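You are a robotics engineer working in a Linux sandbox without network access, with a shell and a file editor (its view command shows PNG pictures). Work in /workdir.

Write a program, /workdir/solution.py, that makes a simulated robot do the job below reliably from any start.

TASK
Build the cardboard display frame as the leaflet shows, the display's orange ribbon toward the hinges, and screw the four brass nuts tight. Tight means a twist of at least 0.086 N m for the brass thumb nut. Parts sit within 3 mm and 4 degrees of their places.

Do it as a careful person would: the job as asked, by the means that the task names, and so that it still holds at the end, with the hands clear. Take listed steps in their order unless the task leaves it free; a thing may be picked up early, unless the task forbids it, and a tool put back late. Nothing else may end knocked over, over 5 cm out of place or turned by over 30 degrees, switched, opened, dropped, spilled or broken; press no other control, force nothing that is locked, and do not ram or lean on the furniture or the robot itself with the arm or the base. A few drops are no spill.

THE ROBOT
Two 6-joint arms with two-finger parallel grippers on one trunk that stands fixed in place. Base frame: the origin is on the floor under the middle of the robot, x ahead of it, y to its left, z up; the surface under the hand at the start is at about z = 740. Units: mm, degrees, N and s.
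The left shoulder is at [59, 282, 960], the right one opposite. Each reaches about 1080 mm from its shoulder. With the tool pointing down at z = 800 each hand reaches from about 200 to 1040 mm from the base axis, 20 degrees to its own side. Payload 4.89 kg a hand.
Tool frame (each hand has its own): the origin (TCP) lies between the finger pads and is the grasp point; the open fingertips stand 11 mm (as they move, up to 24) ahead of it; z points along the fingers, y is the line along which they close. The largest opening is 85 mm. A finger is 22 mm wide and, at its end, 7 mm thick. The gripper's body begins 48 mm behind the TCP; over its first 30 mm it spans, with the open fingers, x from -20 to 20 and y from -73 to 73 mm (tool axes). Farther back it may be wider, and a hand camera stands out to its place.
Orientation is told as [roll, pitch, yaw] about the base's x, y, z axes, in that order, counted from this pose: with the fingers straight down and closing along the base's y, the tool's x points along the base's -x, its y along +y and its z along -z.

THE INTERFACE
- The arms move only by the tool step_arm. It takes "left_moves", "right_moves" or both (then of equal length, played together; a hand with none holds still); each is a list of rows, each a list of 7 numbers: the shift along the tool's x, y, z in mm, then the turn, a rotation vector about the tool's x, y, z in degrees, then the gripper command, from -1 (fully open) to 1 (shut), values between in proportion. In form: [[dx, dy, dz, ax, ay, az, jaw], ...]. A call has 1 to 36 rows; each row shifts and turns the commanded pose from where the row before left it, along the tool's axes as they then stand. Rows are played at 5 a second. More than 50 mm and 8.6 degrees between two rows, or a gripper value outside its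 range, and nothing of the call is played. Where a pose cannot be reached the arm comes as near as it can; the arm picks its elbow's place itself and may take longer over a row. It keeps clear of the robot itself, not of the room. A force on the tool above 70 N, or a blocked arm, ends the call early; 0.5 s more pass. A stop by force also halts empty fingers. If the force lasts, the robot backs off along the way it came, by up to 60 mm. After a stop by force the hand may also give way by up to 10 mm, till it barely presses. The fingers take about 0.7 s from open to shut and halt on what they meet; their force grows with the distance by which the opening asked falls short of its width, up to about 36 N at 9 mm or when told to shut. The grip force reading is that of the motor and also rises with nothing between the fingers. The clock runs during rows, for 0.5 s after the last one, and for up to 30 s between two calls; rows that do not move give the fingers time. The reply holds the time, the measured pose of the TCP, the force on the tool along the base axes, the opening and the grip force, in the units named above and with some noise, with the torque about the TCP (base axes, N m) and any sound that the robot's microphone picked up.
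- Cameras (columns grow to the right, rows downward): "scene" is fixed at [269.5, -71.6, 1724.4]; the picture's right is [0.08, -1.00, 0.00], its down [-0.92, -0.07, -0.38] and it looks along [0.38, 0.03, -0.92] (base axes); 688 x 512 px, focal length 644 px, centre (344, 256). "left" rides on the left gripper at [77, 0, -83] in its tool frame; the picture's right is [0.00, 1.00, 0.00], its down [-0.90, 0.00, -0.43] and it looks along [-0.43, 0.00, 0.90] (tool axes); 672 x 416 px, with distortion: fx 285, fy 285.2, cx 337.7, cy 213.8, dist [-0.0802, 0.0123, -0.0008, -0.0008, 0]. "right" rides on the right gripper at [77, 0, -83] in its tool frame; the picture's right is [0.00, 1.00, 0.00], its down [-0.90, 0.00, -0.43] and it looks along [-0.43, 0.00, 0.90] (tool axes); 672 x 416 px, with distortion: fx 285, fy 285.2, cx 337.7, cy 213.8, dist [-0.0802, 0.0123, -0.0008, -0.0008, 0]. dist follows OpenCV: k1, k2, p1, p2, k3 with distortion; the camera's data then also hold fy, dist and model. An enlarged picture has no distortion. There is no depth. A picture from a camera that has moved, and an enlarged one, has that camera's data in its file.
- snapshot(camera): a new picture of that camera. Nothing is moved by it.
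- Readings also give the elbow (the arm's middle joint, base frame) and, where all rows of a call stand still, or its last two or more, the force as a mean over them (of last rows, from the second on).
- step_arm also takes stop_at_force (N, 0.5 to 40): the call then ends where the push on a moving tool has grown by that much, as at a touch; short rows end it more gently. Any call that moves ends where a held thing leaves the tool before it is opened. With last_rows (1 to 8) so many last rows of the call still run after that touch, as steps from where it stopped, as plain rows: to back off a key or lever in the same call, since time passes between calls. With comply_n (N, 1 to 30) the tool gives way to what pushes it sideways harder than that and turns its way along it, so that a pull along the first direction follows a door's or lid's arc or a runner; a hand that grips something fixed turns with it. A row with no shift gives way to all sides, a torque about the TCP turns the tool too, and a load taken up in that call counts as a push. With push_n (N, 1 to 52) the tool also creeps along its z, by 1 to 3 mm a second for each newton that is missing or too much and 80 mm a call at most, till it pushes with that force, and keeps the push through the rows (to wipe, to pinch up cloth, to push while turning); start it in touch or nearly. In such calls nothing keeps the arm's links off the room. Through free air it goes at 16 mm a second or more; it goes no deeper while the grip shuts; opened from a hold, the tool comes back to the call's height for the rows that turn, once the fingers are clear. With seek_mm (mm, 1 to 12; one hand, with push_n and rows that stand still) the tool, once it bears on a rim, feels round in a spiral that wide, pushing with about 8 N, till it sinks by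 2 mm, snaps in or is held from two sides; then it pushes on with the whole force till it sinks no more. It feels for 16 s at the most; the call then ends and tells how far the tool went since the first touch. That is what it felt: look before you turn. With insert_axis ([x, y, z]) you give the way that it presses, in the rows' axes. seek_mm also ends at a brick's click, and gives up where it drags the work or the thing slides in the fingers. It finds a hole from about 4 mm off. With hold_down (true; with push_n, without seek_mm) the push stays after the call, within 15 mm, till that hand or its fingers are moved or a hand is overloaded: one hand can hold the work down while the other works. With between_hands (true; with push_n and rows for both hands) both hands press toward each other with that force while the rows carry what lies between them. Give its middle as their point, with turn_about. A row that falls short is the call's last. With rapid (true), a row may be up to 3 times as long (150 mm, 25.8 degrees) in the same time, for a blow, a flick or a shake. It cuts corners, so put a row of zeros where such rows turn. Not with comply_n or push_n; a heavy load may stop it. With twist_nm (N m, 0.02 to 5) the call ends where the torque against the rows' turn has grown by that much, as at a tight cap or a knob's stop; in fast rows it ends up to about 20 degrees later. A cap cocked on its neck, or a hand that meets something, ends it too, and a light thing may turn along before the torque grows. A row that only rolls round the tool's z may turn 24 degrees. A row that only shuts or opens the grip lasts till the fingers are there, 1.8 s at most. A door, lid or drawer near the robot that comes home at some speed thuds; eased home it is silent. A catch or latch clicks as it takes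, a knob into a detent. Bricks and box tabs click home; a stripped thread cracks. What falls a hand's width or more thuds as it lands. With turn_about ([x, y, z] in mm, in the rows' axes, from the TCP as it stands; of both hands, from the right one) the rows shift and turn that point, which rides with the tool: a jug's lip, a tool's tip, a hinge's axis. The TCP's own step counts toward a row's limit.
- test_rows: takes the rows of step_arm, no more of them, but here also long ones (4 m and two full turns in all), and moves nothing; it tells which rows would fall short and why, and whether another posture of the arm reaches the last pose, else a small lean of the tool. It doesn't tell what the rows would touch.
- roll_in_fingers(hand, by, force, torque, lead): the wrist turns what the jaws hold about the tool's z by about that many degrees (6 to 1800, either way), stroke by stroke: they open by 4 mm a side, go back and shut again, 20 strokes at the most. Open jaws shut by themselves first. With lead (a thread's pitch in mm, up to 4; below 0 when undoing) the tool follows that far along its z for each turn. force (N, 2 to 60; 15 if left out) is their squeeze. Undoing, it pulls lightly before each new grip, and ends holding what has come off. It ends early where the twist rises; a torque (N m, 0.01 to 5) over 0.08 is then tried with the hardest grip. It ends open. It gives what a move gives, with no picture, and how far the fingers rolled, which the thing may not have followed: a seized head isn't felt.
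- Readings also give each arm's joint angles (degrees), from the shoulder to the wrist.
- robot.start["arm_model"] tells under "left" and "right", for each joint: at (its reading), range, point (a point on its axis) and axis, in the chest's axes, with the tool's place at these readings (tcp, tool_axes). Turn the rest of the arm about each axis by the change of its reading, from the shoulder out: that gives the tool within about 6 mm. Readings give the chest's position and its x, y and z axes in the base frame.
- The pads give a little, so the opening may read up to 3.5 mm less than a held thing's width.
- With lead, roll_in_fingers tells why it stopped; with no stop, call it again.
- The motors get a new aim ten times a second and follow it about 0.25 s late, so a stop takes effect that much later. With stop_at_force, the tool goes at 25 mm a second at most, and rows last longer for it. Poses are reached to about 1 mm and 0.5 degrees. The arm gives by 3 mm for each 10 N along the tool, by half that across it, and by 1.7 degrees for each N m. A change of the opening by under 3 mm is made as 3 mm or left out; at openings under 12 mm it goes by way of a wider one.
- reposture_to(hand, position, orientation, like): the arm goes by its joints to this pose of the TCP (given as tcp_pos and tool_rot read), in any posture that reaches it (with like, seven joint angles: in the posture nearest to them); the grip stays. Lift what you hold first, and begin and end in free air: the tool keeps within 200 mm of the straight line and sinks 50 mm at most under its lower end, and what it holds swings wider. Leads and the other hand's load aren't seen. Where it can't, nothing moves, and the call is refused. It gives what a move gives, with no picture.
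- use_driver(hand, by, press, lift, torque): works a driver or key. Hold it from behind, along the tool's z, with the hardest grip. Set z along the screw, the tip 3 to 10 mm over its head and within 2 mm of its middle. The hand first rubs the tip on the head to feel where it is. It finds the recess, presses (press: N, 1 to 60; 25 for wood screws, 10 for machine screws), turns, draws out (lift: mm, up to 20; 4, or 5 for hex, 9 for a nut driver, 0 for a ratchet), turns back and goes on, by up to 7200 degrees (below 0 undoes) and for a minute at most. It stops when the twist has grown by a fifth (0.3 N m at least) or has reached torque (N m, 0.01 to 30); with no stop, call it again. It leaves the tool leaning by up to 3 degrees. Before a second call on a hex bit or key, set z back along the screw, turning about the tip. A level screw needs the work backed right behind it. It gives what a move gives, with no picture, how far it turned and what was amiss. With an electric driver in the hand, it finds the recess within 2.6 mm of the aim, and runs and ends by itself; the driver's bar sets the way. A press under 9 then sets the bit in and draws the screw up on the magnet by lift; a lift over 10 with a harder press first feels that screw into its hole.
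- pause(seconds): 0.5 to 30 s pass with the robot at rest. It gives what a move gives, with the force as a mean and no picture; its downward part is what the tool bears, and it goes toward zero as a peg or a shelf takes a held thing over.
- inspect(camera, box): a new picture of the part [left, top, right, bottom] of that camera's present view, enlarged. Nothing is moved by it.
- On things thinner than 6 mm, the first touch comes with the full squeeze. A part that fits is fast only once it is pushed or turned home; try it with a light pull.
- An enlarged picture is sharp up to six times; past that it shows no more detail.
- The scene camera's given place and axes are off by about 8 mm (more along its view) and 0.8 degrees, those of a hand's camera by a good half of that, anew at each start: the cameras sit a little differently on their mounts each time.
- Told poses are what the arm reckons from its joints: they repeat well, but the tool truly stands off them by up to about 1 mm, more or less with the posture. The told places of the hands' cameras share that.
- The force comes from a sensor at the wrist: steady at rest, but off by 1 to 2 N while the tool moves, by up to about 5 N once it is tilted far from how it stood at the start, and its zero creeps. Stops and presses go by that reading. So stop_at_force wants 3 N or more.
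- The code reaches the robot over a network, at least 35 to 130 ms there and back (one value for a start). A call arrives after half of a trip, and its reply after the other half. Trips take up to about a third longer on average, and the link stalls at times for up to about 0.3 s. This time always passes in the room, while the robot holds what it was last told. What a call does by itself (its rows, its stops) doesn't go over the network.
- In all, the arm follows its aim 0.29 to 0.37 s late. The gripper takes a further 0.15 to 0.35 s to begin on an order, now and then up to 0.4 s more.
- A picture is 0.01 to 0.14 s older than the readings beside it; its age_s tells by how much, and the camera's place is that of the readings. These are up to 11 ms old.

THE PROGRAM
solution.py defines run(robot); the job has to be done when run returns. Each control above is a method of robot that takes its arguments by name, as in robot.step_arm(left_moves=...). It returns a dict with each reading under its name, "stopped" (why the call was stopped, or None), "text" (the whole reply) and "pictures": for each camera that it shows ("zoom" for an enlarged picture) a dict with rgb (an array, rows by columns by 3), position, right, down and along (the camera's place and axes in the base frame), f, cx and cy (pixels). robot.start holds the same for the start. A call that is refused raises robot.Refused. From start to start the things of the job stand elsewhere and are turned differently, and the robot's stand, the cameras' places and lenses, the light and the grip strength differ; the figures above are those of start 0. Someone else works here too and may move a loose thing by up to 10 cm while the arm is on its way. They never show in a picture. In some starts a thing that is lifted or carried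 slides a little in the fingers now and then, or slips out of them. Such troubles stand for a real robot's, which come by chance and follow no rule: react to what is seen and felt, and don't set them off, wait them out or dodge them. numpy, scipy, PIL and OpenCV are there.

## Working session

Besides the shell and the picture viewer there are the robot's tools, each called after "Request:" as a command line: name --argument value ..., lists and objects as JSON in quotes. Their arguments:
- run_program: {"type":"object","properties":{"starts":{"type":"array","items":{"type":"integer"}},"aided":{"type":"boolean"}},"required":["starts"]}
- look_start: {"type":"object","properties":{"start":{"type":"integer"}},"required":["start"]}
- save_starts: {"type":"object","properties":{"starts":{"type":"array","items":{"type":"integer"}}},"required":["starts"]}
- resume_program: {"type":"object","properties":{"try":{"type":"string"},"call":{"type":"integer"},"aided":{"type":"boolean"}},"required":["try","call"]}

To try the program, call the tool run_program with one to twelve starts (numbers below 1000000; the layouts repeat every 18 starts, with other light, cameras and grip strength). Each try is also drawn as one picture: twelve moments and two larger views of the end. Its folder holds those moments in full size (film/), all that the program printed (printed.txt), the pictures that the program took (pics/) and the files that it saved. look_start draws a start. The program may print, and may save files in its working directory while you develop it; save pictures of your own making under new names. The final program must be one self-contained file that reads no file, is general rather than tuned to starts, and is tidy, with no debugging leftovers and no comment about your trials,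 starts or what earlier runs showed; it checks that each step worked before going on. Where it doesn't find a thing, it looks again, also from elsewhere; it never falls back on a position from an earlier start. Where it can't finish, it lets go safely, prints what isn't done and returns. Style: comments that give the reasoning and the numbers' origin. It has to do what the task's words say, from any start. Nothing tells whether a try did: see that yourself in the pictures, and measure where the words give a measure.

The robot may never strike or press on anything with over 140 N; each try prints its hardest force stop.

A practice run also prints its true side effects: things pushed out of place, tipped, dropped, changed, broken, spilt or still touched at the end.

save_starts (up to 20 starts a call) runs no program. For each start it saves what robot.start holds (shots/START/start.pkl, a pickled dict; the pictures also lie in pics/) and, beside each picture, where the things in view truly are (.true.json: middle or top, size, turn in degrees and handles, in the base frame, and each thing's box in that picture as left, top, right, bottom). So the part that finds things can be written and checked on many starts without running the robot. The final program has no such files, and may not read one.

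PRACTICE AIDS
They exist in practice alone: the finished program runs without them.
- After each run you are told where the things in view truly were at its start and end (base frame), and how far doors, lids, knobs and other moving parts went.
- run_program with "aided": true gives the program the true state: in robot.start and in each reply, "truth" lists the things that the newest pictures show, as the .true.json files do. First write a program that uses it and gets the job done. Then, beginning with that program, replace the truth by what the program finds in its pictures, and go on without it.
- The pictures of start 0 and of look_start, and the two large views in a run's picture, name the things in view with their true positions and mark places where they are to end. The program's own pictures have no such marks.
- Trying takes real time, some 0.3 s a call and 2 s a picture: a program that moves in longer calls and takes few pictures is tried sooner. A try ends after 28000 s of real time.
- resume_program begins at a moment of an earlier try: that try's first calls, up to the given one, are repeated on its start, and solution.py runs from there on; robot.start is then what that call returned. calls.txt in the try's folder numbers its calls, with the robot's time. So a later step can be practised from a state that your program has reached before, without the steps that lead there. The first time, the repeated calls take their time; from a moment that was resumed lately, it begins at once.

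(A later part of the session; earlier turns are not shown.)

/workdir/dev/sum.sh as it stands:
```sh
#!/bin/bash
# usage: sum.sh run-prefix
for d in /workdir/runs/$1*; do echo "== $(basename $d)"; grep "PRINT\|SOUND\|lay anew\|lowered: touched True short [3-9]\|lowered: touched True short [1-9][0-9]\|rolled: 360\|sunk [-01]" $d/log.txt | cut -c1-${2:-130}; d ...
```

Request:
run_program --starts '[412,413,414,415,416,417,419,425,427,429,433,437]'

```text
start 412: the program ran to its end; ended at 1252 s after 689 calls; force stops 0; side effects: none; picture: runs/047_start412/film.png
truly, at the start (base frame, mm): oak back plate middle [629.0, 11.0, 756.0], turned -46.0 degrees; brown spacer sheet middle [429.0, 59.0, 754.0], turned -45.0 degrees; brown spacer sheet middle [755.0, -136.0, 754.0], turned -51.0 degrees; white frame sheet middle [670.0, -206.0, 754.0], turned -52.0 degrees; white frame sheet middle [509.0, 135.0, 754.0], turned -45.0 degrees; green bezel sheet middle [588.0, 211.0, 754.0], turned -46.0 degrees; display panel middle [764.0, 66.0, 747.0], turned -38.0 degrees; brass thumb nut middle [413.0, -28.0, 746.0], turned -114.0 degrees; brass thumb nut middle [489.0, -89.0, 746.0], turned -112.0 degrees; brass thumb nut middle [835.0, -58.0, 746.0], turned 152.0 degrees; brass thumb nut middle [519.0, 1.0, 746.0], turned -152.0 degrees; sheet rest middle [712.0, -171.0, 746.0], turned -50.0 degrees; mailer left inner wall middle [839.0, -308.0, 741.0], turned to 0.0 degrees (shut 90.0, open 0.0); sheet rest middle [509.0, 135.0, 746.0], turned -46.0 degrees; mailer left wall top middle [863.0, -332.0, 741.0], turned to 0.0 degrees (shut 90.0, open 0.0); mailer left front ear middle [833.0, -425.0, 741.0], turned to -0.0 degrees (shut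 90.0, open 0.0)
truly, at the end (base frame, mm): oak back plate middle [630.0, 9.0, 756.0], turned -50.0 degrees; brown spacer sheet middle [624.0, 4.0, 752.0], turned -50.0 degrees; brown spacer sheet middle [623.0, 4.0, 749.0], turned -50.0 degrees; white frame sheet middle [623.0, 3.0, 759.0], turned -50.0 degrees; white frame sheet middle [624.0, 4.0, 756.0], turned -50.0 degrees; green bezel sheet middle [624.0, 4.0, 763.0], turned -50.0 degrees; display panel middle [624.0, 4.0, 754.0], turned -50.0 degrees; brass thumb nut middle [556.0, 36.0, 771.0], turned -12.0 degrees; brass thumb nut middle [603.0, 76.0, 771.0], turned -17.0 degrees; brass thumb nut middle [691.0, -28.0, 771.0], turned -99.0 degrees; brass thumb nut middle [644.0, -68.0, 771.0], turned -121.0 degrees; door middle [440.0, 864.0, 999.0], turned to 0.0 degrees (shut 0.0, open 100.0); sheet rest middle [509.0, 135.0, 746.0], turned -46.0 degrees
truly, parts that move: mailer left inner wall turns from 90 (shut) to 0 (open) degrees: 0 at the start, 0 to 0 on the way, 0 at the end; mailer left wall top turns from 90 (shut) to 0 (open) degrees: 0 at the start, 0 to 0 on the way, 0 at the end; mailer left front ear turns from 90 (shut) to 0 (open) degrees: -0 at the start, -0 to -0 on the way, -0 at the end; mailer left outer wall turns from 90 (shut) to 0 (open) degrees: -0 at the start, -0 to -0 on the way, -0 at the end; door turns from 0 (shut) to 100 (open) degrees: 0 at the start, 0 to 0 on the way, 0 at the end; mailer left lid wing turns from 90 (shut) to 0 (open) degrees: 0 at the start, 0 to 0 on the way, 0 at the end
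The frame is built and its four nuts are tight.

start 413: the program ran to its end; ended at 1092 s after 733 calls; force stops 0; side effects: none; picture: runs/047_start413/film.png
truly, at the start (base frame, mm): oak back plate middle [686.0, 42.0, 756.0], turned -44.0 degrees; brown spacer sheet middle [488.0, 120.0, 754.0], turned -43.0 degrees; brown spacer sheet middle [874.0, -31.0, 754.0], turned -44.0 degrees; white frame sheet middle [799.0, -111.0, 754.0], turned -45.0 degrees; white frame sheet middle [566.0, 198.0, 754.0], turned -44.0 degrees; green bezel sheet middle [643.0, 276.0, 754.0], turned -45.0 degrees; display panel middle [751.0, 128.0, 747.0], turned -38.0 degrees; brass thumb nut middle [823.0, 143.0, 746.0], turned -87.0 degrees; brass thumb nut middle [543.0, 10.0, 746.0], turned 136.0 degrees; brass thumb nut middle [576.0, -109.0, 746.0], turned 145.0 degrees; brass thumb nut middle [692.0, -113.0, 746.0], turned -139.0 degrees; peg strip middle [622.0, -7.0, 747.0], turned -45.0 degrees; sheet rest middle [837.0, -71.0, 746.0], turned -43.0 degrees; frame leaflet middle [934.0, 254.0, 873.0], turned -48.0 degrees; sheet rest middle [566.0, 198.0, 746.0], turned -45.0 degrees; mailer left inner wall middle [909.0, -237.0, 741.0], turned to 0.0 degrees (shut 90.0, open 0.0)
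truly, at the end (base frame, mm): oak back plate middle [687.0, 43.0, 756.0], turned -47.0 degrees; brown spacer sheet middle [682.0, 38.0, 749.0], turned -47.0 degrees; brown spacer sheet middle [682.0, 38.0, 752.0], turned -47.0 degrees; white frame sheet middle [681.0, 37.0, 756.0], turned -47.0 degrees; white frame sheet middle [681.0, 37.0, 759.0], turned -47.0 degrees; green bezel sheet middle [681.0, 37.0, 763.0], turned -47.0 degrees; display panel middle [682.0, 37.0, 754.0], turned -47.0 degrees; brass thumb nut middle [751.0, 10.0, 771.0], turned 26.0 degrees; brass thumb nut middle [706.0, -33.0, 771.0], turned -126.0 degrees; brass thumb nut middle [657.0, 108.0, 771.0], turned -134.0 degrees; brass thumb nut middle [612.0, 66.0, 771.0], turned -28.0 degrees; sheet rest middle [566.0, 198.0, 746.0], turned -45.0 degrees
truly, parts that move: mailer left inner wall turns from 90 (shut) to 0 (open) degrees: 0 at the start, 0 to 0 on the way, 0 at the end; mailer left front ear turns from 90 (shut) to 0 (open) degrees: -0 at the start, -0 to -0 on the way, -0 at the end; mailer left wall top turns from 90 (shut) to 0 (open) degrees: 0 at the start, 0 to 0 on the way, 0 at the end
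The frame is built and its four nuts are tight.

start 414: the program ran to its end; ended at 1113 s after 708 calls; force stops 0; side effects: none; picture: runs/047_start414/film.png
truly, at the start (base frame, mm): oak back plate middle [609.0, 59.0, 756.0], turned -46.0 degrees; brown spacer sheet middle [417.0, 120.0, 754.0], turned -43.0 degrees; brown spacer sheet middle [837.0, 38.0, 754.0], turned -41.0 degrees; white frame sheet middle [767.0, -47.0, 754.0], turned -42.0 degrees; white frame sheet middle [495.0, 198.0, 754.0], turned -44.0 degrees; green bezel sheet middle [651.0, 231.0, 751.0], turned -35.0 degrees; display panel middle [627.0, -181.0, 747.0], turned 171.0 degrees; brass thumb nut middle [540.0, 353.0, 746.0], turned 153.0 degrees; brass thumb nut middle [526.0, -104.0, 746.0], turned 105.0 degrees; brass thumb nut middle [669.0, -103.0, 746.0], turned -126.0 degrees; brass thumb nut middle [737.0, 123.0, 746.0], turned -85.0 degrees; sheet rest middle [495.0, 198.0, 746.0], turned -45.0 degrees; peg strip middle [552.0, -7.0, 747.0], turned -45.0 degrees; mailer left inner wall middle [839.0, -237.0, 741.0], turned to 0.0 degrees (shut 90.0, open 0.0); sheet rest middle [802.0, -5.0, 746.0], turned -40.0 degrees; frame leaflet middle [865.0, 291.0, 873.0], turned -44.0 degrees
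truly, at the end (base frame, mm): oak back plate middle [609.0, 59.0, 756.0], turned -46.0 degrees; brown spacer sheet middle [604.0, 54.0, 749.0], turned -47.0 degrees; brown spacer sheet middle [604.0, 54.0, 752.0], turned -47.0 degrees; white frame sheet middle [604.0, 54.0, 756.0], turned -47.0 degrees; white frame sheet middle [604.0, 54.0, 759.0], turned -47.0 degrees; green bezel sheet middle [604.0, 54.0, 763.0], turned -47.0 degrees; display panel middle [604.0, 54.0, 754.0], turned -47.0 degrees; brass thumb nut middle [628.0, -17.0, 771.0], turned 141.0 degrees; brass thumb nut middle [579.0, 125.0, 771.0], turned -124.0 degrees; brass thumb nut middle [534.0, 82.0, 771.0], turned 6.0 degrees; brass thumb nut middle [673.0, 26.0, 771.0], turned 2.0 degrees; sheet rest middle [495.0, 198.0, 746.0], turned -45.0 degrees
truly, parts that move: mailer left inner wall turns from 90 (shut) to 0 (open) degrees: 0 at the start, 0 to 0 on the way, 0 at the end; mailer left wall top turns from 90 (shut) to 0 (open) degrees: 0 at the start, 0 to 0 on the way, 0 at the end; mailer left front ear turns from 90 (shut) to 0 (open) degrees: -0 at the start, -0 to -0 on the way, -0 at the end
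The frame is built and its four nuts are tight.

start 415: the program ran to its end; ended at 2416 s after 1992 calls; force stops 0; side effects: none; picture: runs/047_start415/film.png
truly, at the start (base frame, mm): oak back plate middle [665.0, 36.0, 756.0], turned -28.0 degrees; brown spacer sheet middle [453.0, 85.0, 754.0], turned -44.0 degrees; brown spacer sheet middle [781.0, -123.0, 754.0], turned -39.0 degrees; white frame sheet middle [713.0, -210.0, 754.0], turned -40.0 degrees; white frame sheet middle [530.0, 163.0, 754.0], turned -44.0 degrees; green bezel sheet middle [608.0, 240.0, 754.0], turned -45.0 degrees; display panel middle [855.0, 46.0, 747.0], turned 139.0 degrees; brass thumb nut middle [735.0, 103.0, 746.0], turned 146.0 degrees; brass thumb nut middle [578.0, -82.0, 746.0], turned 42.0 degrees; brass thumb nut middle [521.0, -76.0, 746.0], turned -151.0 degrees; brass thumb nut middle [726.0, 165.0, 746.0], turned -103.0 degrees; frame leaflet middle [885.0, 243.0, 873.0], turned -42.0 degrees; peg strip middle [587.0, -42.0, 747.0], turned -45.0 degrees; sheet rest middle [530.0, 163.0, 746.0], turned -45.0 degrees; sheet rest middle [747.0, -166.0, 746.0], turned -38.0 degrees
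truly, at the end (base frame, mm): oak back plate middle [669.0, 35.0, 756.0], turned -31.0 degrees; brown spacer sheet middle [665.0, 28.0, 749.0], turned -31.0 degrees; brown spacer sheet middle [665.0, 28.0, 752.0], turned -31.0 degrees; white frame sheet middle [665.0, 28.0, 756.0], turned -31.0 degrees; white frame sheet middle [665.0, 28.0, 759.0], turned -31.0 degrees; green bezel sheet middle [665.0, 28.0, 763.0], turned -31.0 degrees; display panel middle [665.0, 28.0, 754.0], turned -32.0 degrees; brass thumb nut middle [707.0, -33.0, 771.0], turned -127.0 degrees; brass thumb nut middle [623.0, 90.0, 771.0], turned 162.0 degrees; brass thumb nut middle [591.0, 37.0, 771.0], turned -59.0 degrees; brass thumb nut middle [739.0, 20.0, 771.0], turned -13.0 degrees; sheet rest middle [530.0, 163.0, 746.0], turned -45.0 degrees
truly, parts that move: mailer left inner wall turns from 90 (shut) to 0 (open) degrees: 0 at the start, 0 to 0 on the way, 0 at the end; mailer left wall top turns from 90 (shut) to 0 (open) degrees: 0 at the start, 0 to 0 on the way, 0 at the end; mailer left outer wall turns from 90 (shut) to 0 (open) degrees: -0 at the start, -0 to -0 on the way, -0 at the end
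The frame is built and its four nuts are tight.

start 416: the program ran to its end; ended at 1006 s after 648 calls; force stops 0; side effects: none; picture: runs/047_start416/film.png
truly, at the start (base frame, mm): oak back plate middle [665.0, -120.0, 756.0], turned -43.0 degrees; brown spacer sheet middle [461.0, -44.0, 754.0], turned -47.0 degrees; brown spacer sheet middle [849.0, -206.0, 754.0], turned -41.0 degrees; white frame sheet middle [778.0, -291.0, 754.0], turned -42.0 degrees; white frame sheet middle [544.0, 28.0, 754.0], turned -48.0 degrees; green bezel sheet middle [627.0, 101.0, 754.0], turned -48.0 degrees; display panel middle [749.0, -6.0, 747.0], turned -19.0 degrees; brass thumb nut middle [634.0, -223.0, 754.0], turned 126.0 degrees; brass thumb nut middle [636.0, -323.0, 746.0], turned -16.0 degrees; brass thumb nut middle [651.0, -287.0, 746.0], turned -31.0 degrees; brass thumb nut middle [491.0, -187.0, 746.0], turned -136.0 degrees; sheet rest middle [544.0, 28.0, 746.0], turned -49.0 degrees; peg strip middle [575.0, -185.0, 747.0], turned -40.0 degrees; frame leaflet middle [886.0, 104.0, 873.0], turned -47.0 degrees; sheet rest middle [814.0, -248.0, 746.0], turned -40.0 degrees
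truly, at the end (base frame, mm): oak back plate middle [666.0, -121.0, 756.0], turned -46.0 degrees; brown spacer sheet middle [661.0, -127.0, 749.0], turned -46.0 degrees; brown spacer sheet middle [661.0, -127.0, 752.0], turned -46.0 degrees; white frame sheet middle [661.0, -127.0, 756.0], turned -46.0 degrees; white frame sheet middle [661.0, -127.0, 759.0], turned -46.0 degrees; green bezel sheet middle [661.0, -127.0, 763.0], turned -46.0 degrees; display panel middle [661.0, -127.0, 754.0], turned -45.0 degrees; brass thumb nut middle [591.0, -100.0, 771.0], turned -97.0 degrees; brass thumb nut middle [686.0, -197.0, 771.0], turned 103.0 degrees; brass thumb nut middle [636.0, -57.0, 771.0], turned 58.0 degrees; brass thumb nut middle [730.0, -154.0, 771.0], turned -45.0 degrees; door middle [475.0, 758.0, 999.0], turned to 0.0 degrees (shut 0.0, open 100.0); peg strip middle [575.0, -185.0, 747.0], turned -40.0 degrees
truly, parts that move: door turns from 0 (shut) to 100 (open) degrees: 0 at the start, 0 to 0 on the way, 0 at the end; mailer left inner wall turns from 90 (shut) to 0 (open) degrees: 0 at the start, 0 to 0 on the way, 0 at the end; mailer left wall top turns from 90 (shut) to 0 (open) degrees: 0 at the start, 0 to 0 on the way, 0 at the end; mailer left outer wall turns from 90 (shut) to 0 (open) degrees: -0 at the start, -0 to -0 on the way, -0 at the end
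The frame is built and its four nuts are tight.

start 417: the program ran to its end; ended at 1136 s after 750 calls; force stops 0; side effects: none; picture: runs/047_start417/film.png
truly, at the start (base frame, mm): oak back plate middle [721.0, 32.0, 756.0], turned -43.0 degrees; brown spacer sheet middle [523.0, 85.0, 754.0], turned -44.0 degrees; brown spacer sheet middle [902.0, -60.0, 754.0], turned -46.0 degrees; white frame sheet middle [824.0, -138.0, 754.0], turned -47.0 degrees; white frame sheet middle [601.0, 163.0, 754.0], turned -44.0 degrees; green bezel sheet middle [679.0, 240.0, 754.0], turned -45.0 degrees; display panel middle [797.0, 112.0, 747.0], turned -43.0 degrees; brass thumb nut middle [624.0, -90.0, 746.0], turned -107.0 degrees; brass thumb nut middle [921.0, 59.0, 746.0], turned -93.0 degrees; brass thumb nut middle [697.0, -148.0, 746.0], turned 146.0 degrees; brass thumb nut middle [678.0, -188.0, 746.0], turned -58.0 degrees; sheet rest middle [601.0, 163.0, 746.0], turned -45.0 degrees; peg strip middle [658.0, -42.0, 747.0], turned -45.0 degrees; frame leaflet middle [1000.0, 178.0, 873.0], turned -48.0 degrees; sheet rest middle [863.0, -99.0, 746.0], turned -45.0 degrees
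truly, at the end (base frame, mm): oak back plate middle [722.0, 32.0, 756.0], turned -46.0 degrees; brown spacer sheet middle [717.0, 27.0, 749.0], turned -46.0 degrees; brown spacer sheet middle [717.0, 26.0, 752.0], turned -46.0 degrees; white frame sheet middle [716.0, 27.0, 756.0], turned -46.0 degrees; white frame sheet middle [716.0, 27.0, 759.0], turned -46.0 degrees; green bezel sheet middle [717.0, 26.0, 763.0], turned -46.0 degrees; display panel middle [717.0, 27.0, 754.0], turned -46.0 degrees; brass thumb nut middle [647.0, 54.0, 771.0], turned 16.0 degrees; brass thumb nut middle [741.0, -44.0, 771.0], turned 8.0 degrees; brass thumb nut middle [691.0, 97.0, 771.0], turned -88.0 degrees; brass thumb nut middle [786.0, -1.0, 771.0], turned 97.0 degrees; sheet rest middle [601.0, 163.0, 746.0], turned -45.0 degrees
truly, parts that move: mailer left inner wall turns from 90 (shut) to 0 (open) degrees: 0 at the start, 0 to 0 on the way, 0 at the end; mailer left wall top turns from 90 (shut) to 0 (open) degrees: 0 at the start, 0 to 0 on the way, 0 at the end
The frame is built and its four nuts are tight.

start 419: the program ran to its end; ended at 1094 s after 727 calls; force stops 0; side effects: none; picture: runs/047_start419/film.png
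truly, at the start (base frame, mm): oak back plate middle [661.0, 52.0, 756.0], turned -45.0 degrees; brown spacer sheet middle [453.0, 85.0, 754.0], turned -44.0 degrees; brown spacer sheet middle [831.0, -60.0, 754.0], turned -46.0 degrees; white frame sheet middle [753.0, -138.0, 754.0], turned -47.0 degrees; white frame sheet middle [530.0, 163.0, 754.0], turned -44.0 degrees; green bezel sheet middle [608.0, 240.0, 754.0], turned -45.0 degrees; display panel middle [753.0, 109.0, 747.0], turned -36.0 degrees; brass thumb nut middle [369.0, 75.0, 746.0], turned -40.0 degrees; brass thumb nut middle [663.0, -208.0, 746.0], turned -57.0 degrees; brass thumb nut middle [633.0, -114.0, 748.0], turned -98.0 degrees; brass thumb nut middle [914.0, -43.0, 746.0], turned -109.0 degrees; frame leaflet middle [889.0, 249.0, 873.0], turned -43.0 degrees; sheet rest middle [530.0, 163.0, 746.0], turned -45.0 degrees; mailer left front ear middle [869.0, -390.0, 741.0], turned to -0.0 degrees (shut 90.0, open 0.0); mailer left inner wall middle [874.0, -273.0, 741.0], turned to 0.0 degrees (shut 90.0, open 0.0); mailer left wall top middle [898.0, -297.0, 741.0], turned to 0.0 degrees (shut 90.0, open 0.0)
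truly, at the end (base frame, mm): oak back plate middle [663.0, 51.0, 756.0], turned -46.0 degrees; brown spacer sheet middle [658.0, 45.0, 752.0], turned -46.0 degrees; brown spacer sheet middle [658.0, 45.0, 749.0], turned -46.0 degrees; white frame sheet middle [658.0, 45.0, 756.0], turned -46.0 degrees; white frame sheet middle [658.0, 45.0, 759.0], turned -46.0 degrees; green bezel sheet middle [658.0, 45.0, 763.0], turned -46.0 degrees; display panel middle [658.0, 44.0, 754.0], turned -46.0 degrees; brass thumb nut middle [682.0, -25.0, 771.0], turned 47.0 degrees; brass thumb nut middle [633.0, 116.0, 771.0], turned 140.0 degrees; brass thumb nut middle [588.0, 73.0, 771.0], turned -3.0 degrees; brass thumb nut middle [727.0, 18.0, 771.0], turned 73.0 degrees; sheet rest middle [530.0, 163.0, 746.0], turned -45.0 degrees
truly, parts that move: mailer left front ear turns from 90 (shut) to 0 (open) degrees: -0 at the start, -0 to -0 on the way, -0 at the end; mailer left inner wall turns from 90 (shut) to 0 (open) degrees: 0 at the start, 0 to 0 on the way, 0 at the end; mailer left wall top turns from 90 (shut) to 0 (open) degrees: 0 at the start, 0 to 0 on the way, 0 at the end; mailer left outer wall turns from 90 (shut) to 0 (open) degrees: -0 at the start, -0 to -0 on the way, -0 at the end; mailer left lid wing turns from 90 (shut) to 0 (open) degrees: 0 at the start, 0 to 0 on the way, 0 at the end; mailer left back ear turns from 90 (shut) to 0 (open) degrees: 0 at the start, 0 to 0 on the way, 0 at the end
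The frame is built and its four nuts are tight.

start 425: the program ran to its end; ended at 1165 s after 756 calls; force stops 0; side effects: none; picture: runs/047_start425/film.png
truly, at the start (base frame, mm): oak back plate middle [645.0, 102.0, 756.0], turned -41.0 degrees; brown spacer sheet middle [434.0, 147.0, 754.0], turned -44.0 degrees; brown spacer sheet middle [840.0, 10.0, 754.0], turned -44.0 degrees; white frame sheet middle [765.0, -70.0, 754.0], turned -45.0 degrees; white frame sheet middle [512.0, 224.0, 754.0], turned -45.0 degrees; green bezel sheet middle [702.0, 231.0, 755.0], turned -51.0 degrees; display panel middle [735.0, 177.0, 747.0], turned -42.0 degrees; brass thumb nut middle [645.0, 330.0, 746.0], turned 32.0 degrees; brass thumb nut middle [840.0, 143.0, 746.0], turned -45.0 degrees; brass thumb nut middle [582.0, -11.0, 754.0], turned 100.0 degrees; brass thumb nut middle [685.0, -107.0, 746.0], turned 40.0 degrees; sheet rest middle [512.0, 224.0, 746.0], turned -46.0 degrees; peg strip middle [543.0, 5.0, 747.0], turned -29.0 degrees; sheet rest middle [802.0, -30.0, 746.0], turned -43.0 degrees; frame leaflet middle [888.0, 309.0, 873.0], turned -52.0 degrees; mailer left inner wall middle [874.0, -202.0, 741.0], turned to 0.0 degrees (shut 90.0, open 0.0)
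truly, at the end (base frame, mm): oak back plate middle [646.0, 101.0, 756.0], turned -43.0 degrees; brown spacer sheet middle [642.0, 95.0, 752.0], turned -43.0 degrees; brown spacer sheet middle [641.0, 95.0, 749.0], turned -43.0 degrees; white frame sheet middle [641.0, 94.0, 756.0], turned -43.0 degrees; white frame sheet middle [641.0, 94.0, 759.0], turned -43.0 degrees; green bezel sheet middle [641.0, 94.0, 763.0], turned -43.0 degrees; display panel middle [641.0, 95.0, 754.0], turned -43.0 degrees; brass thumb nut middle [670.0, 26.0, 771.0], turned 104.0 degrees; brass thumb nut middle [712.0, 71.0, 771.0], turned 60.0 degrees; brass thumb nut middle [570.0, 118.0, 771.0], turned -57.0 degrees; brass thumb nut middle [612.0, 164.0, 771.0], turned 156.0 degrees; sheet rest middle [512.0, 224.0, 746.0], turned -46.0 degrees
truly, parts that move: mailer left inner wall turns from 90 (shut) to 0 (open) degrees: 0 at the start, 0 to 0 on the way, 0 at the end; mailer left wall top turns from 90 (shut) to 0 (open) degrees: 0 at the start, 0 to 0 on the way, 0 at the end
The display is not to be seen; it may lie under another part.
The frame is built and its four nuts are tight.

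start 427: the program ran to its end; ended at 1109 s after 673 calls; force stops 0; side effects: none; picture: runs/047_start427/film.png
truly, at the start (base frame, mm): oak back plate middle [640.0, 12.0, 756.0], turned -38.0 degrees; brown spacer sheet middle [415.0, 56.0, 754.0], turned -47.0 degrees; brown spacer sheet middle [805.0, -87.0, 754.0], turned -40.0 degrees; white frame sheet middle [735.0, -172.0, 754.0], turned -41.0 degrees; white frame sheet middle [497.0, 129.0, 754.0], turned -47.0 degrees; green bezel sheet middle [579.0, 202.0, 754.0], turned -48.0 degrees; display panel middle [709.0, 105.0, 747.0], turned -51.0 degrees; brass thumb nut middle [616.0, -264.0, 746.0], turned -35.0 degrees; brass thumb nut middle [861.0, 5.0, 746.0], turned 4.0 degrees; brass thumb nut middle [425.0, -69.0, 746.0], turned 144.0 degrees; brass thumb nut middle [491.0, -140.0, 746.0], turned 29.0 degrees; sheet rest middle [497.0, 129.0, 746.0], turned -48.0 degrees; sheet rest middle [770.0, -130.0, 746.0], turned -39.0 degrees; peg strip middle [552.0, -78.0, 747.0], turned -45.0 degrees; mailer left inner wall middle [839.0, -308.0, 741.0], turned to 0.0 degrees (shut 90.0, open 0.0); mailer left wall top middle [863.0, -332.0, 741.0], turned to 0.0 degrees (shut 90.0, open 0.0)
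truly, at the end (base frame, mm): oak back plate middle [639.0, 10.0, 756.0], turned -40.0 degrees; brown spacer sheet middle [634.0, 4.0, 749.0], turned -40.0 degrees; brown spacer sheet middle [634.0, 4.0, 752.0], turned -40.0 degrees; white frame sheet middle [634.0, 4.0, 759.0], turned -40.0 degrees; white frame sheet middle [634.0, 4.0, 756.0], turned -40.0 degrees; green bezel sheet middle [634.0, 4.0, 763.0], turned -40.0 degrees; display panel middle [634.0, 5.0, 754.0], turned -40.0 degrees; brass thumb nut middle [706.0, -16.0, 771.0], turned 102.0 degrees; brass thumb nut middle [666.0, -63.0, 771.0], turned 66.0 degrees; brass thumb nut middle [602.0, 72.0, 771.0], turned -121.0 degrees; brass thumb nut middle [562.0, 24.0, 771.0], turned 155.0 degrees; door middle [440.0, 864.0, 999.0], turned to 0.0 degrees (shut 0.0, open 100.0); sheet rest middle [497.0, 129.0, 746.0], turned -48.0 degrees
truly, parts that move: mailer left inner wall turns from 90 (shut) to 0 (open) degrees: 0 at the start, 0 to 0 on the way, 0 at the end; mailer left wall top turns from 90 (shut) to 0 (open) degrees: 0 at the start, 0 to 0 on the way, 0 at the end; door turns from 0 (shut) to 100 (open) degrees: 0 at the start, 0 to 0 on the way, 0 at the end; mailer left lid wing turns from 90 (shut) to 0 (open) degrees: 0 at the start, 0 to 0 on the way, 0 at the end; mailer left front ear turns from 90 (shut) to 0 (open) degrees: -0 at the start, -0 to -0 on the way, -0 at the end
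The frame is built and its four nuts are tight.

start 429: the program ran to its end; ended at 1100 s after 732 calls; force stops 0; side effects: none; picture: runs/047_start429/film.png
truly, at the start (base frame, mm): oak back plate middle [745.0, 35.0, 756.0], turned -47.0 degrees; brown spacer sheet middle [519.0, 87.0, 754.0], turned -49.0 degrees; brown spacer sheet middle [890.0, -85.0, 754.0], turned -42.0 degrees; white frame sheet middle [817.0, -168.0, 754.0], turned -43.0 degrees; white frame sheet middle [605.0, 156.0, 754.0], turned -50.0 degrees; green bezel sheet middle [802.0, 180.0, 753.0], turned 135.0 degrees; display panel middle [880.0, 85.0, 747.0], turned 138.0 degrees; brass thumb nut middle [756.0, -205.0, 746.0], turned -118.0 degrees; brass thumb nut middle [568.0, -83.0, 746.0], turned 72.0 degrees; brass thumb nut middle [637.0, -110.0, 746.0], turned -112.0 degrees; brass thumb nut middle [652.0, -88.0, 746.0], turned -174.0 degrees; sheet rest middle [605.0, 156.0, 746.0], turned -51.0 degrees; peg strip middle [659.0, -37.0, 747.0], turned -43.0 degrees; sheet rest middle [853.0, -126.0, 746.0], turned -41.0 degrees; frame leaflet middle [959.0, 267.0, 873.0], turned -46.0 degrees; mailer left inner wall middle [945.0, -273.0, 741.0], turned to 0.0 degrees (shut 90.0, open 0.0)
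truly, at the end (base frame, mm): oak back plate middle [746.0, 34.0, 756.0], turned -48.0 degrees; brown spacer sheet middle [740.0, 28.0, 749.0], turned -48.0 degrees; brown spacer sheet middle [740.0, 28.0, 752.0], turned -48.0 degrees; white frame sheet middle [740.0, 28.0, 756.0], turned -48.0 degrees; white frame sheet middle [740.0, 28.0, 759.0], turned -48.0 degrees; green bezel sheet middle [740.0, 28.0, 763.0], turned 132.0 degrees; display panel middle [740.0, 28.0, 754.0], turned -48.0 degrees; brass thumb nut middle [763.0, -43.0, 771.0], turned 1.0 degrees; brass thumb nut middle [718.0, 100.0, 771.0], turned -179.0 degrees; brass thumb nut middle [672.0, 58.0, 771.0], turned -11.0 degrees; brass thumb nut middle [809.0, -1.0, 771.0], turned 88.0 degrees; sheet rest middle [604.0, 156.0, 746.0], turned -51.0 degrees
truly, parts that move: mailer left inner wall turns from 90 (shut) to 0 (open) degrees: 0 at the start, 0 to 0 on the way, 0 at the end; mailer left front ear turns from 90 (shut) to 0 (open) degrees: -0 at the start, -0 to -0 on the way, -0 at the end; mailer left wall top turns from 90 (shut) to 0 (open) degrees: 0 at the start, 0 to 0 on the way, 0 at the end
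The frame is built and its four nuts are tight.

start 433: the program ran to its end; ended at 1155 s after 737 calls; force stops 0; side effects: none; picture: runs/047_start433/film.png
truly, at the start (base frame, mm): oak back plate middle [665.0, 36.0, 756.0], turned -28.0 degrees; brown spacer sheet middle [453.0, 85.0, 754.0], turned -44.0 degrees; brown spacer sheet middle [781.0, -123.0, 754.0], turned -39.0 degrees; white frame sheet middle [713.0, -210.0, 754.0], turned -40.0 degrees; white frame sheet middle [530.0, 163.0, 754.0], turned -44.0 degrees; green bezel sheet middle [608.0, 240.0, 754.0], turned -45.0 degrees; display panel middle [855.0, 46.0, 747.0], turned 139.0 degrees; brass thumb nut middle [735.0, 103.0, 746.0], turned 146.0 degrees; brass thumb nut middle [578.0, -82.0, 746.0], turned 42.0 degrees; brass thumb nut middle [521.0, -76.0, 746.0], turned -151.0 degrees; brass thumb nut middle [726.0, 165.0, 746.0], turned -103.0 degrees; frame leaflet middle [885.0, 243.0, 873.0], turned -42.0 degrees; sheet rest middle [530.0, 163.0, 746.0], turned -45.0 degrees; peg strip middle [587.0, -42.0, 747.0], turned -45.0 degrees; sheet rest middle [747.0, -166.0, 746.0], turned -38.0 degrees
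truly, at the end (base frame, mm): oak back plate middle [666.0, 36.0, 756.0], turned -30.0 degrees; brown spacer sheet middle [663.0, 29.0, 752.0], turned -31.0 degrees; brown spacer sheet middle [662.0, 29.0, 749.0], turned -31.0 degrees; white frame sheet middle [663.0, 29.0, 756.0], turned -31.0 degrees; white frame sheet middle [663.0, 29.0, 759.0], turned -30.0 degrees; green bezel sheet middle [663.0, 29.0, 763.0], turned -30.0 degrees; display panel middle [663.0, 29.0, 754.0], turned -31.0 degrees; brass thumb nut middle [705.0, -32.0, 771.0], turned -131.0 degrees; brass thumb nut middle [588.0, 37.0, 771.0], turned 149.0 degrees; brass thumb nut middle [619.0, 90.0, 771.0], turned 45.0 degrees; brass thumb nut middle [737.0, 22.0, 771.0], turned -24.0 degrees; sheet rest middle [530.0, 163.0, 746.0], turned -45.0 degrees
truly, parts that move: mailer left inner wall turns from 90 (shut) to 0 (open) degrees: 0 at the start, 0 to 0 on the way, 0 at the end; mailer left wall top turns from 90 (shut) to 0 (open) degrees: 0 at the start, 0 to 0 on the way, 0 at the end; mailer left outer wall turns from 90 (shut) to 0 (open) degrees: -0 at the start, -0 to -0 on the way, -0 at the end
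The frame is built and its four nuts are tight.

start 437: the program ran to its end; ended at 1312 s after 860 calls; force stops 0; side effects: none; picture: runs/047_start437/film.png
truly, at the start (base frame, mm): oak back plate middle [661.0, 52.0, 756.0], turned -45.0 degrees; brown spacer sheet middle [453.0, 85.0, 754.0], turned -44.0 degrees; brown spacer sheet middle [831.0, -60.0, 754.0], turned -46.0 degrees; white frame sheet middle [753.0, -138.0, 754.0], turned -47.0 degrees; white frame sheet middle [530.0, 163.0, 754.0], turned -44.0 degrees; green bezel sheet middle [608.0, 240.0, 754.0], turned -45.0 degrees; display panel middle [753.0, 109.0, 747.0], turned -36.0 degrees; brass thumb nut middle [369.0, 75.0, 746.0], turned -40.0 degrees; brass thumb nut middle [663.0, -208.0, 746.0], turned -57.0 degrees; brass thumb nut middle [633.0, -114.0, 748.0], turned -98.0 degrees; brass thumb nut middle [914.0, -43.0, 746.0], turned -109.0 degrees; sheet rest middle [530.0, 163.0, 746.0], turned -45.0 degrees; frame leaflet middle [889.0, 249.0, 873.0], turned -43.0 degrees; sheet rest middle [792.0, -99.0, 746.0], turned -45.0 degrees; mailer left inner wall middle [874.0, -273.0, 741.0], turned to 0.0 degrees (shut 90.0, open 0.0); mailer left wall top middle [898.0, -297.0, 741.0], turned to 0.0 degrees (shut 90.0, open 0.0)
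truly, at the end (base frame, mm): oak back plate middle [664.0, 49.0, 756.0], turned -46.0 degrees; brown spacer sheet middle [658.0, 44.0, 752.0], turned -47.0 degrees; brown spacer sheet middle [658.0, 44.0, 749.0], turned -47.0 degrees; white frame sheet middle [658.0, 44.0, 759.0], turned -47.0 degrees; white frame sheet middle [659.0, 44.0, 756.0], turned -47.0 degrees; green bezel sheet middle [658.0, 44.0, 763.0], turned -46.0 degrees; display panel middle [659.0, 44.0, 754.0], turned -46.0 degrees; brass thumb nut middle [683.0, -27.0, 771.0], turned 60.0 degrees; brass thumb nut middle [634.0, 115.0, 771.0], turned -145.0 degrees; brass thumb nut middle [728.0, 16.0, 771.0], turned -172.0 degrees; brass thumb nut middle [589.0, 72.0, 771.0], turned 16.0 degrees; sheet rest middle [530.0, 163.0, 746.0], turned -45.0 degrees
truly, parts that move: mailer left inner wall turns from 90 (shut) to 0 (open) degrees: 0 at the start, 0 to 0 on the way, 0 at the end; mailer left wall top turns from 90 (shut) to 0 (open) degrees: 0 at the start, 0 to 0 on the way, 0 at the end; mailer left front ear turns from 90 (shut) to 0 (open) degrees: -0 at the start, -0 to -0 on the way, -0 at the end; mailer left lid wing turns from 90 (shut) to 0 (open) degrees: 0 at the start, 0 to 0 on the way, 0 at the end
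The frame is built and its four nuts are tight.
```

```bash
cd /workdir && ls && bash dev/sum.sh 047 2>&1 | head -150
```

```text
dev
log.txt
pics
runs
shots
solution.py
src
src_old
start0
view
== 047_start412
200/65 PRINT Noticed: stopped in row 5 (left hand): the held thing left the tool; the commanded pose is now the measured one.
1252/219 PRINT The frame is built and its four nuts are tight.
== 047_start413
213/65    lowered: touched True short 6.2 entered 20.3 [[0.95, 0.18], [0.9, 0.18], [0.95, 0.3], [0.9, 0.3]]
502/161 PRINT Noticed: no nut lies where one seemed to be.
590/190 PRINT Noticed: the nut is no longer where it was seen.
1092/249 PRINT The frame is built and its four nuts are tight.
== 047_start414
221/65    lowered: touched True short 5.9 entered 20.6 [[-0.19, 0.69], [-0.12, 0.69], [-0.19, 0.52], [-0.12, 0.52]]
444/143 PRINT Noticed: no nut lies where one seemed to be.
592/180 PRINT Noticed: no nut lies where one seemed to be.
1113/239 PRINT The frame is built and its four nuts are tight.
== 047_start415
201/60 PRINT Noticed: stopped in row 4 (left hand): the held thing left the tool; the commanded pose is now the measured one.
502/160 PRINT Noticed: no nut lies where one seemed to be.
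541/178 PRINT Noticed: the right hand did not get to [618.  87. 823.] (stopped in row 9 (right hand): the held thing left the tool
590/198    on stud 3 touched True sunk 1.61 [0.29 0.3 ] [0.6 0.1 0.3]
684/215 PRINT Noticed: no nut lies where one seemed to be.
706/228 PRINT Noticed: no nut lies where one seemed to be.
736/245 PRINT Noticed: the nut is no longer where it was seen.
755/257 PRINT Noticed: the left hand cannot get a view of [1044.  170.  752.].
786/274 PRINT Noticed: the nut is no longer where it was seen.
1051/441 PRINT Noticed: the left hand cannot get a view of [1055.  139.  752.].
1116/478 PRINT Noticed: no nut lies where one seemed to be.
1186/515 PRINT Noticed: no nut lies where one seemed to be.
1252/552 PRINT Noticed: no nut lies where one seemed to be.
1317/589 PRINT Noticed: no nut lies where one seemed to be.
1392/630 PRINT Noticed: the nut is no longer where it was seen.
1454/666 PRINT Noticed: the left hand cannot get a view of [1046.  171.  752.].
1618/772 PRINT Noticed: the left hand cannot get a view of [1047.  230.  752.].
1680/808 PRINT Noticed: the left hand cannot get a view of [1057.  140.  752.].
1746/845 PRINT Noticed: no nut lies where one seemed to be.
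1809/881 PRINT Noticed: the left hand cannot get a view of [1006.  235.  752.].
1892/923    lay anew [570.92 -79.69 769.86] yaw -136.49 tilt 130.00 nut [559.73 -90.35 749.41] yaw -3.87 tilt 15.35
2416/973 PRINT The frame is built and its four nuts are tight.
== 047_start416
1006/210 PRINT The frame is built and its four nuts are tight.
== 047_start417
597/179 PRINT Noticed: no nut lies where one seemed to be.
638/197    lay anew [799.28  83.13 768.08] yaw 180.00 tilt 175.00 nut [801.27  83.13 748.14] yaw -0.13 tilt 2.79
1136/247 PRINT The frame is built and its four nuts are tight.
== 047_start419
471/152 PRINT Noticed: no nut lies where one seemed to be.
510/170    lay anew [535.74 -69.31 768.65] yaw -68.09 tilt 145.00 nut [537.97 -74.57 748.43] yaw 8.07 tilt 1.65
601/191    lay anew [792.92 -93.47 770.82] yaw -135.00 tilt 175.00 nut [794.77 -91.74 748.64] yaw -0.30 tilt 1.96
1094/241 PRINT The frame is built and its four nuts are tight.
== 047_start425
125/35    lowered: touched True short 18.1 entered 1.9 [[-0.71, 0.15], [-0.35, 0.15], [-0.71, -0.57], [-0.35, -0.58]]
233/91 PRINT The display is not to be seen; it may lie under another part.
1165/265 PRINT The frame is built and its four nuts are tight.
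== 047_start427
1109/213 PRINT The frame is built and its four nuts are tight.
== 047_start429
522/164    lay anew [613.03 -84.42 770.11] yaw 165.00 tilt 155.00 nut [627.81 -88.48 749.95] yaw 17.07 tilt 115.47
556/173    lay anew [ 641.09 -108.53  765.18] yaw -14.75 tilt 130.00 nut [ 657.7  -112.89  750.69] yaw -15.45 tilt 16.46
1100/235 PRINT The frame is built and its four nuts are tight.
== 047_start433
186/60 PRINT Noticed: the display is no longer where it was seen.
561/178 PRINT Noticed: no nut lies where one seemed to be.
1155/249 PRINT The frame is built and its four nuts are tight.
== 047_start437
214/68    lowered: touched True short 6.3 entered 20.2 [[0.34, 0.06], [0.45, 0.06], [0.34, -0.21], [0.45, -0.21]]
462/151 PRINT Noticed: the right hand did not get to [629. 116. 823.] (stopped in row 7 (right hand): the held thing left the tool
505/169    lay anew [517.21 -79.79 767.99] yaw -150.00 tilt 155.00 nut [530.76 -72.07 748.58] yaw -26.50 tilt 111.97
542/178    lay anew [527.79 -82.21 768.64] yaw -149.81 tilt 155.00 nut [538.29 -76.04 748.48] yaw -15.66 tilt 14.44
623/194 PRINT Noticed: no nut lies where one seemed to be.
666/212    lay anew [793.44 -92.55 768.55] yaw -135.00 tilt 175.00 nut [794.25 -91.89 747.51] yaw -0.03 tilt 2.57
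790/254    lay anew [537.32 -70.56 766.07] yaw -51.59 tilt 130.00 nut [546.52 -82.01 748.47] yaw -5.80 tilt 17.31
1312/304 PRINT The frame is built and its four nuts are tight.
```

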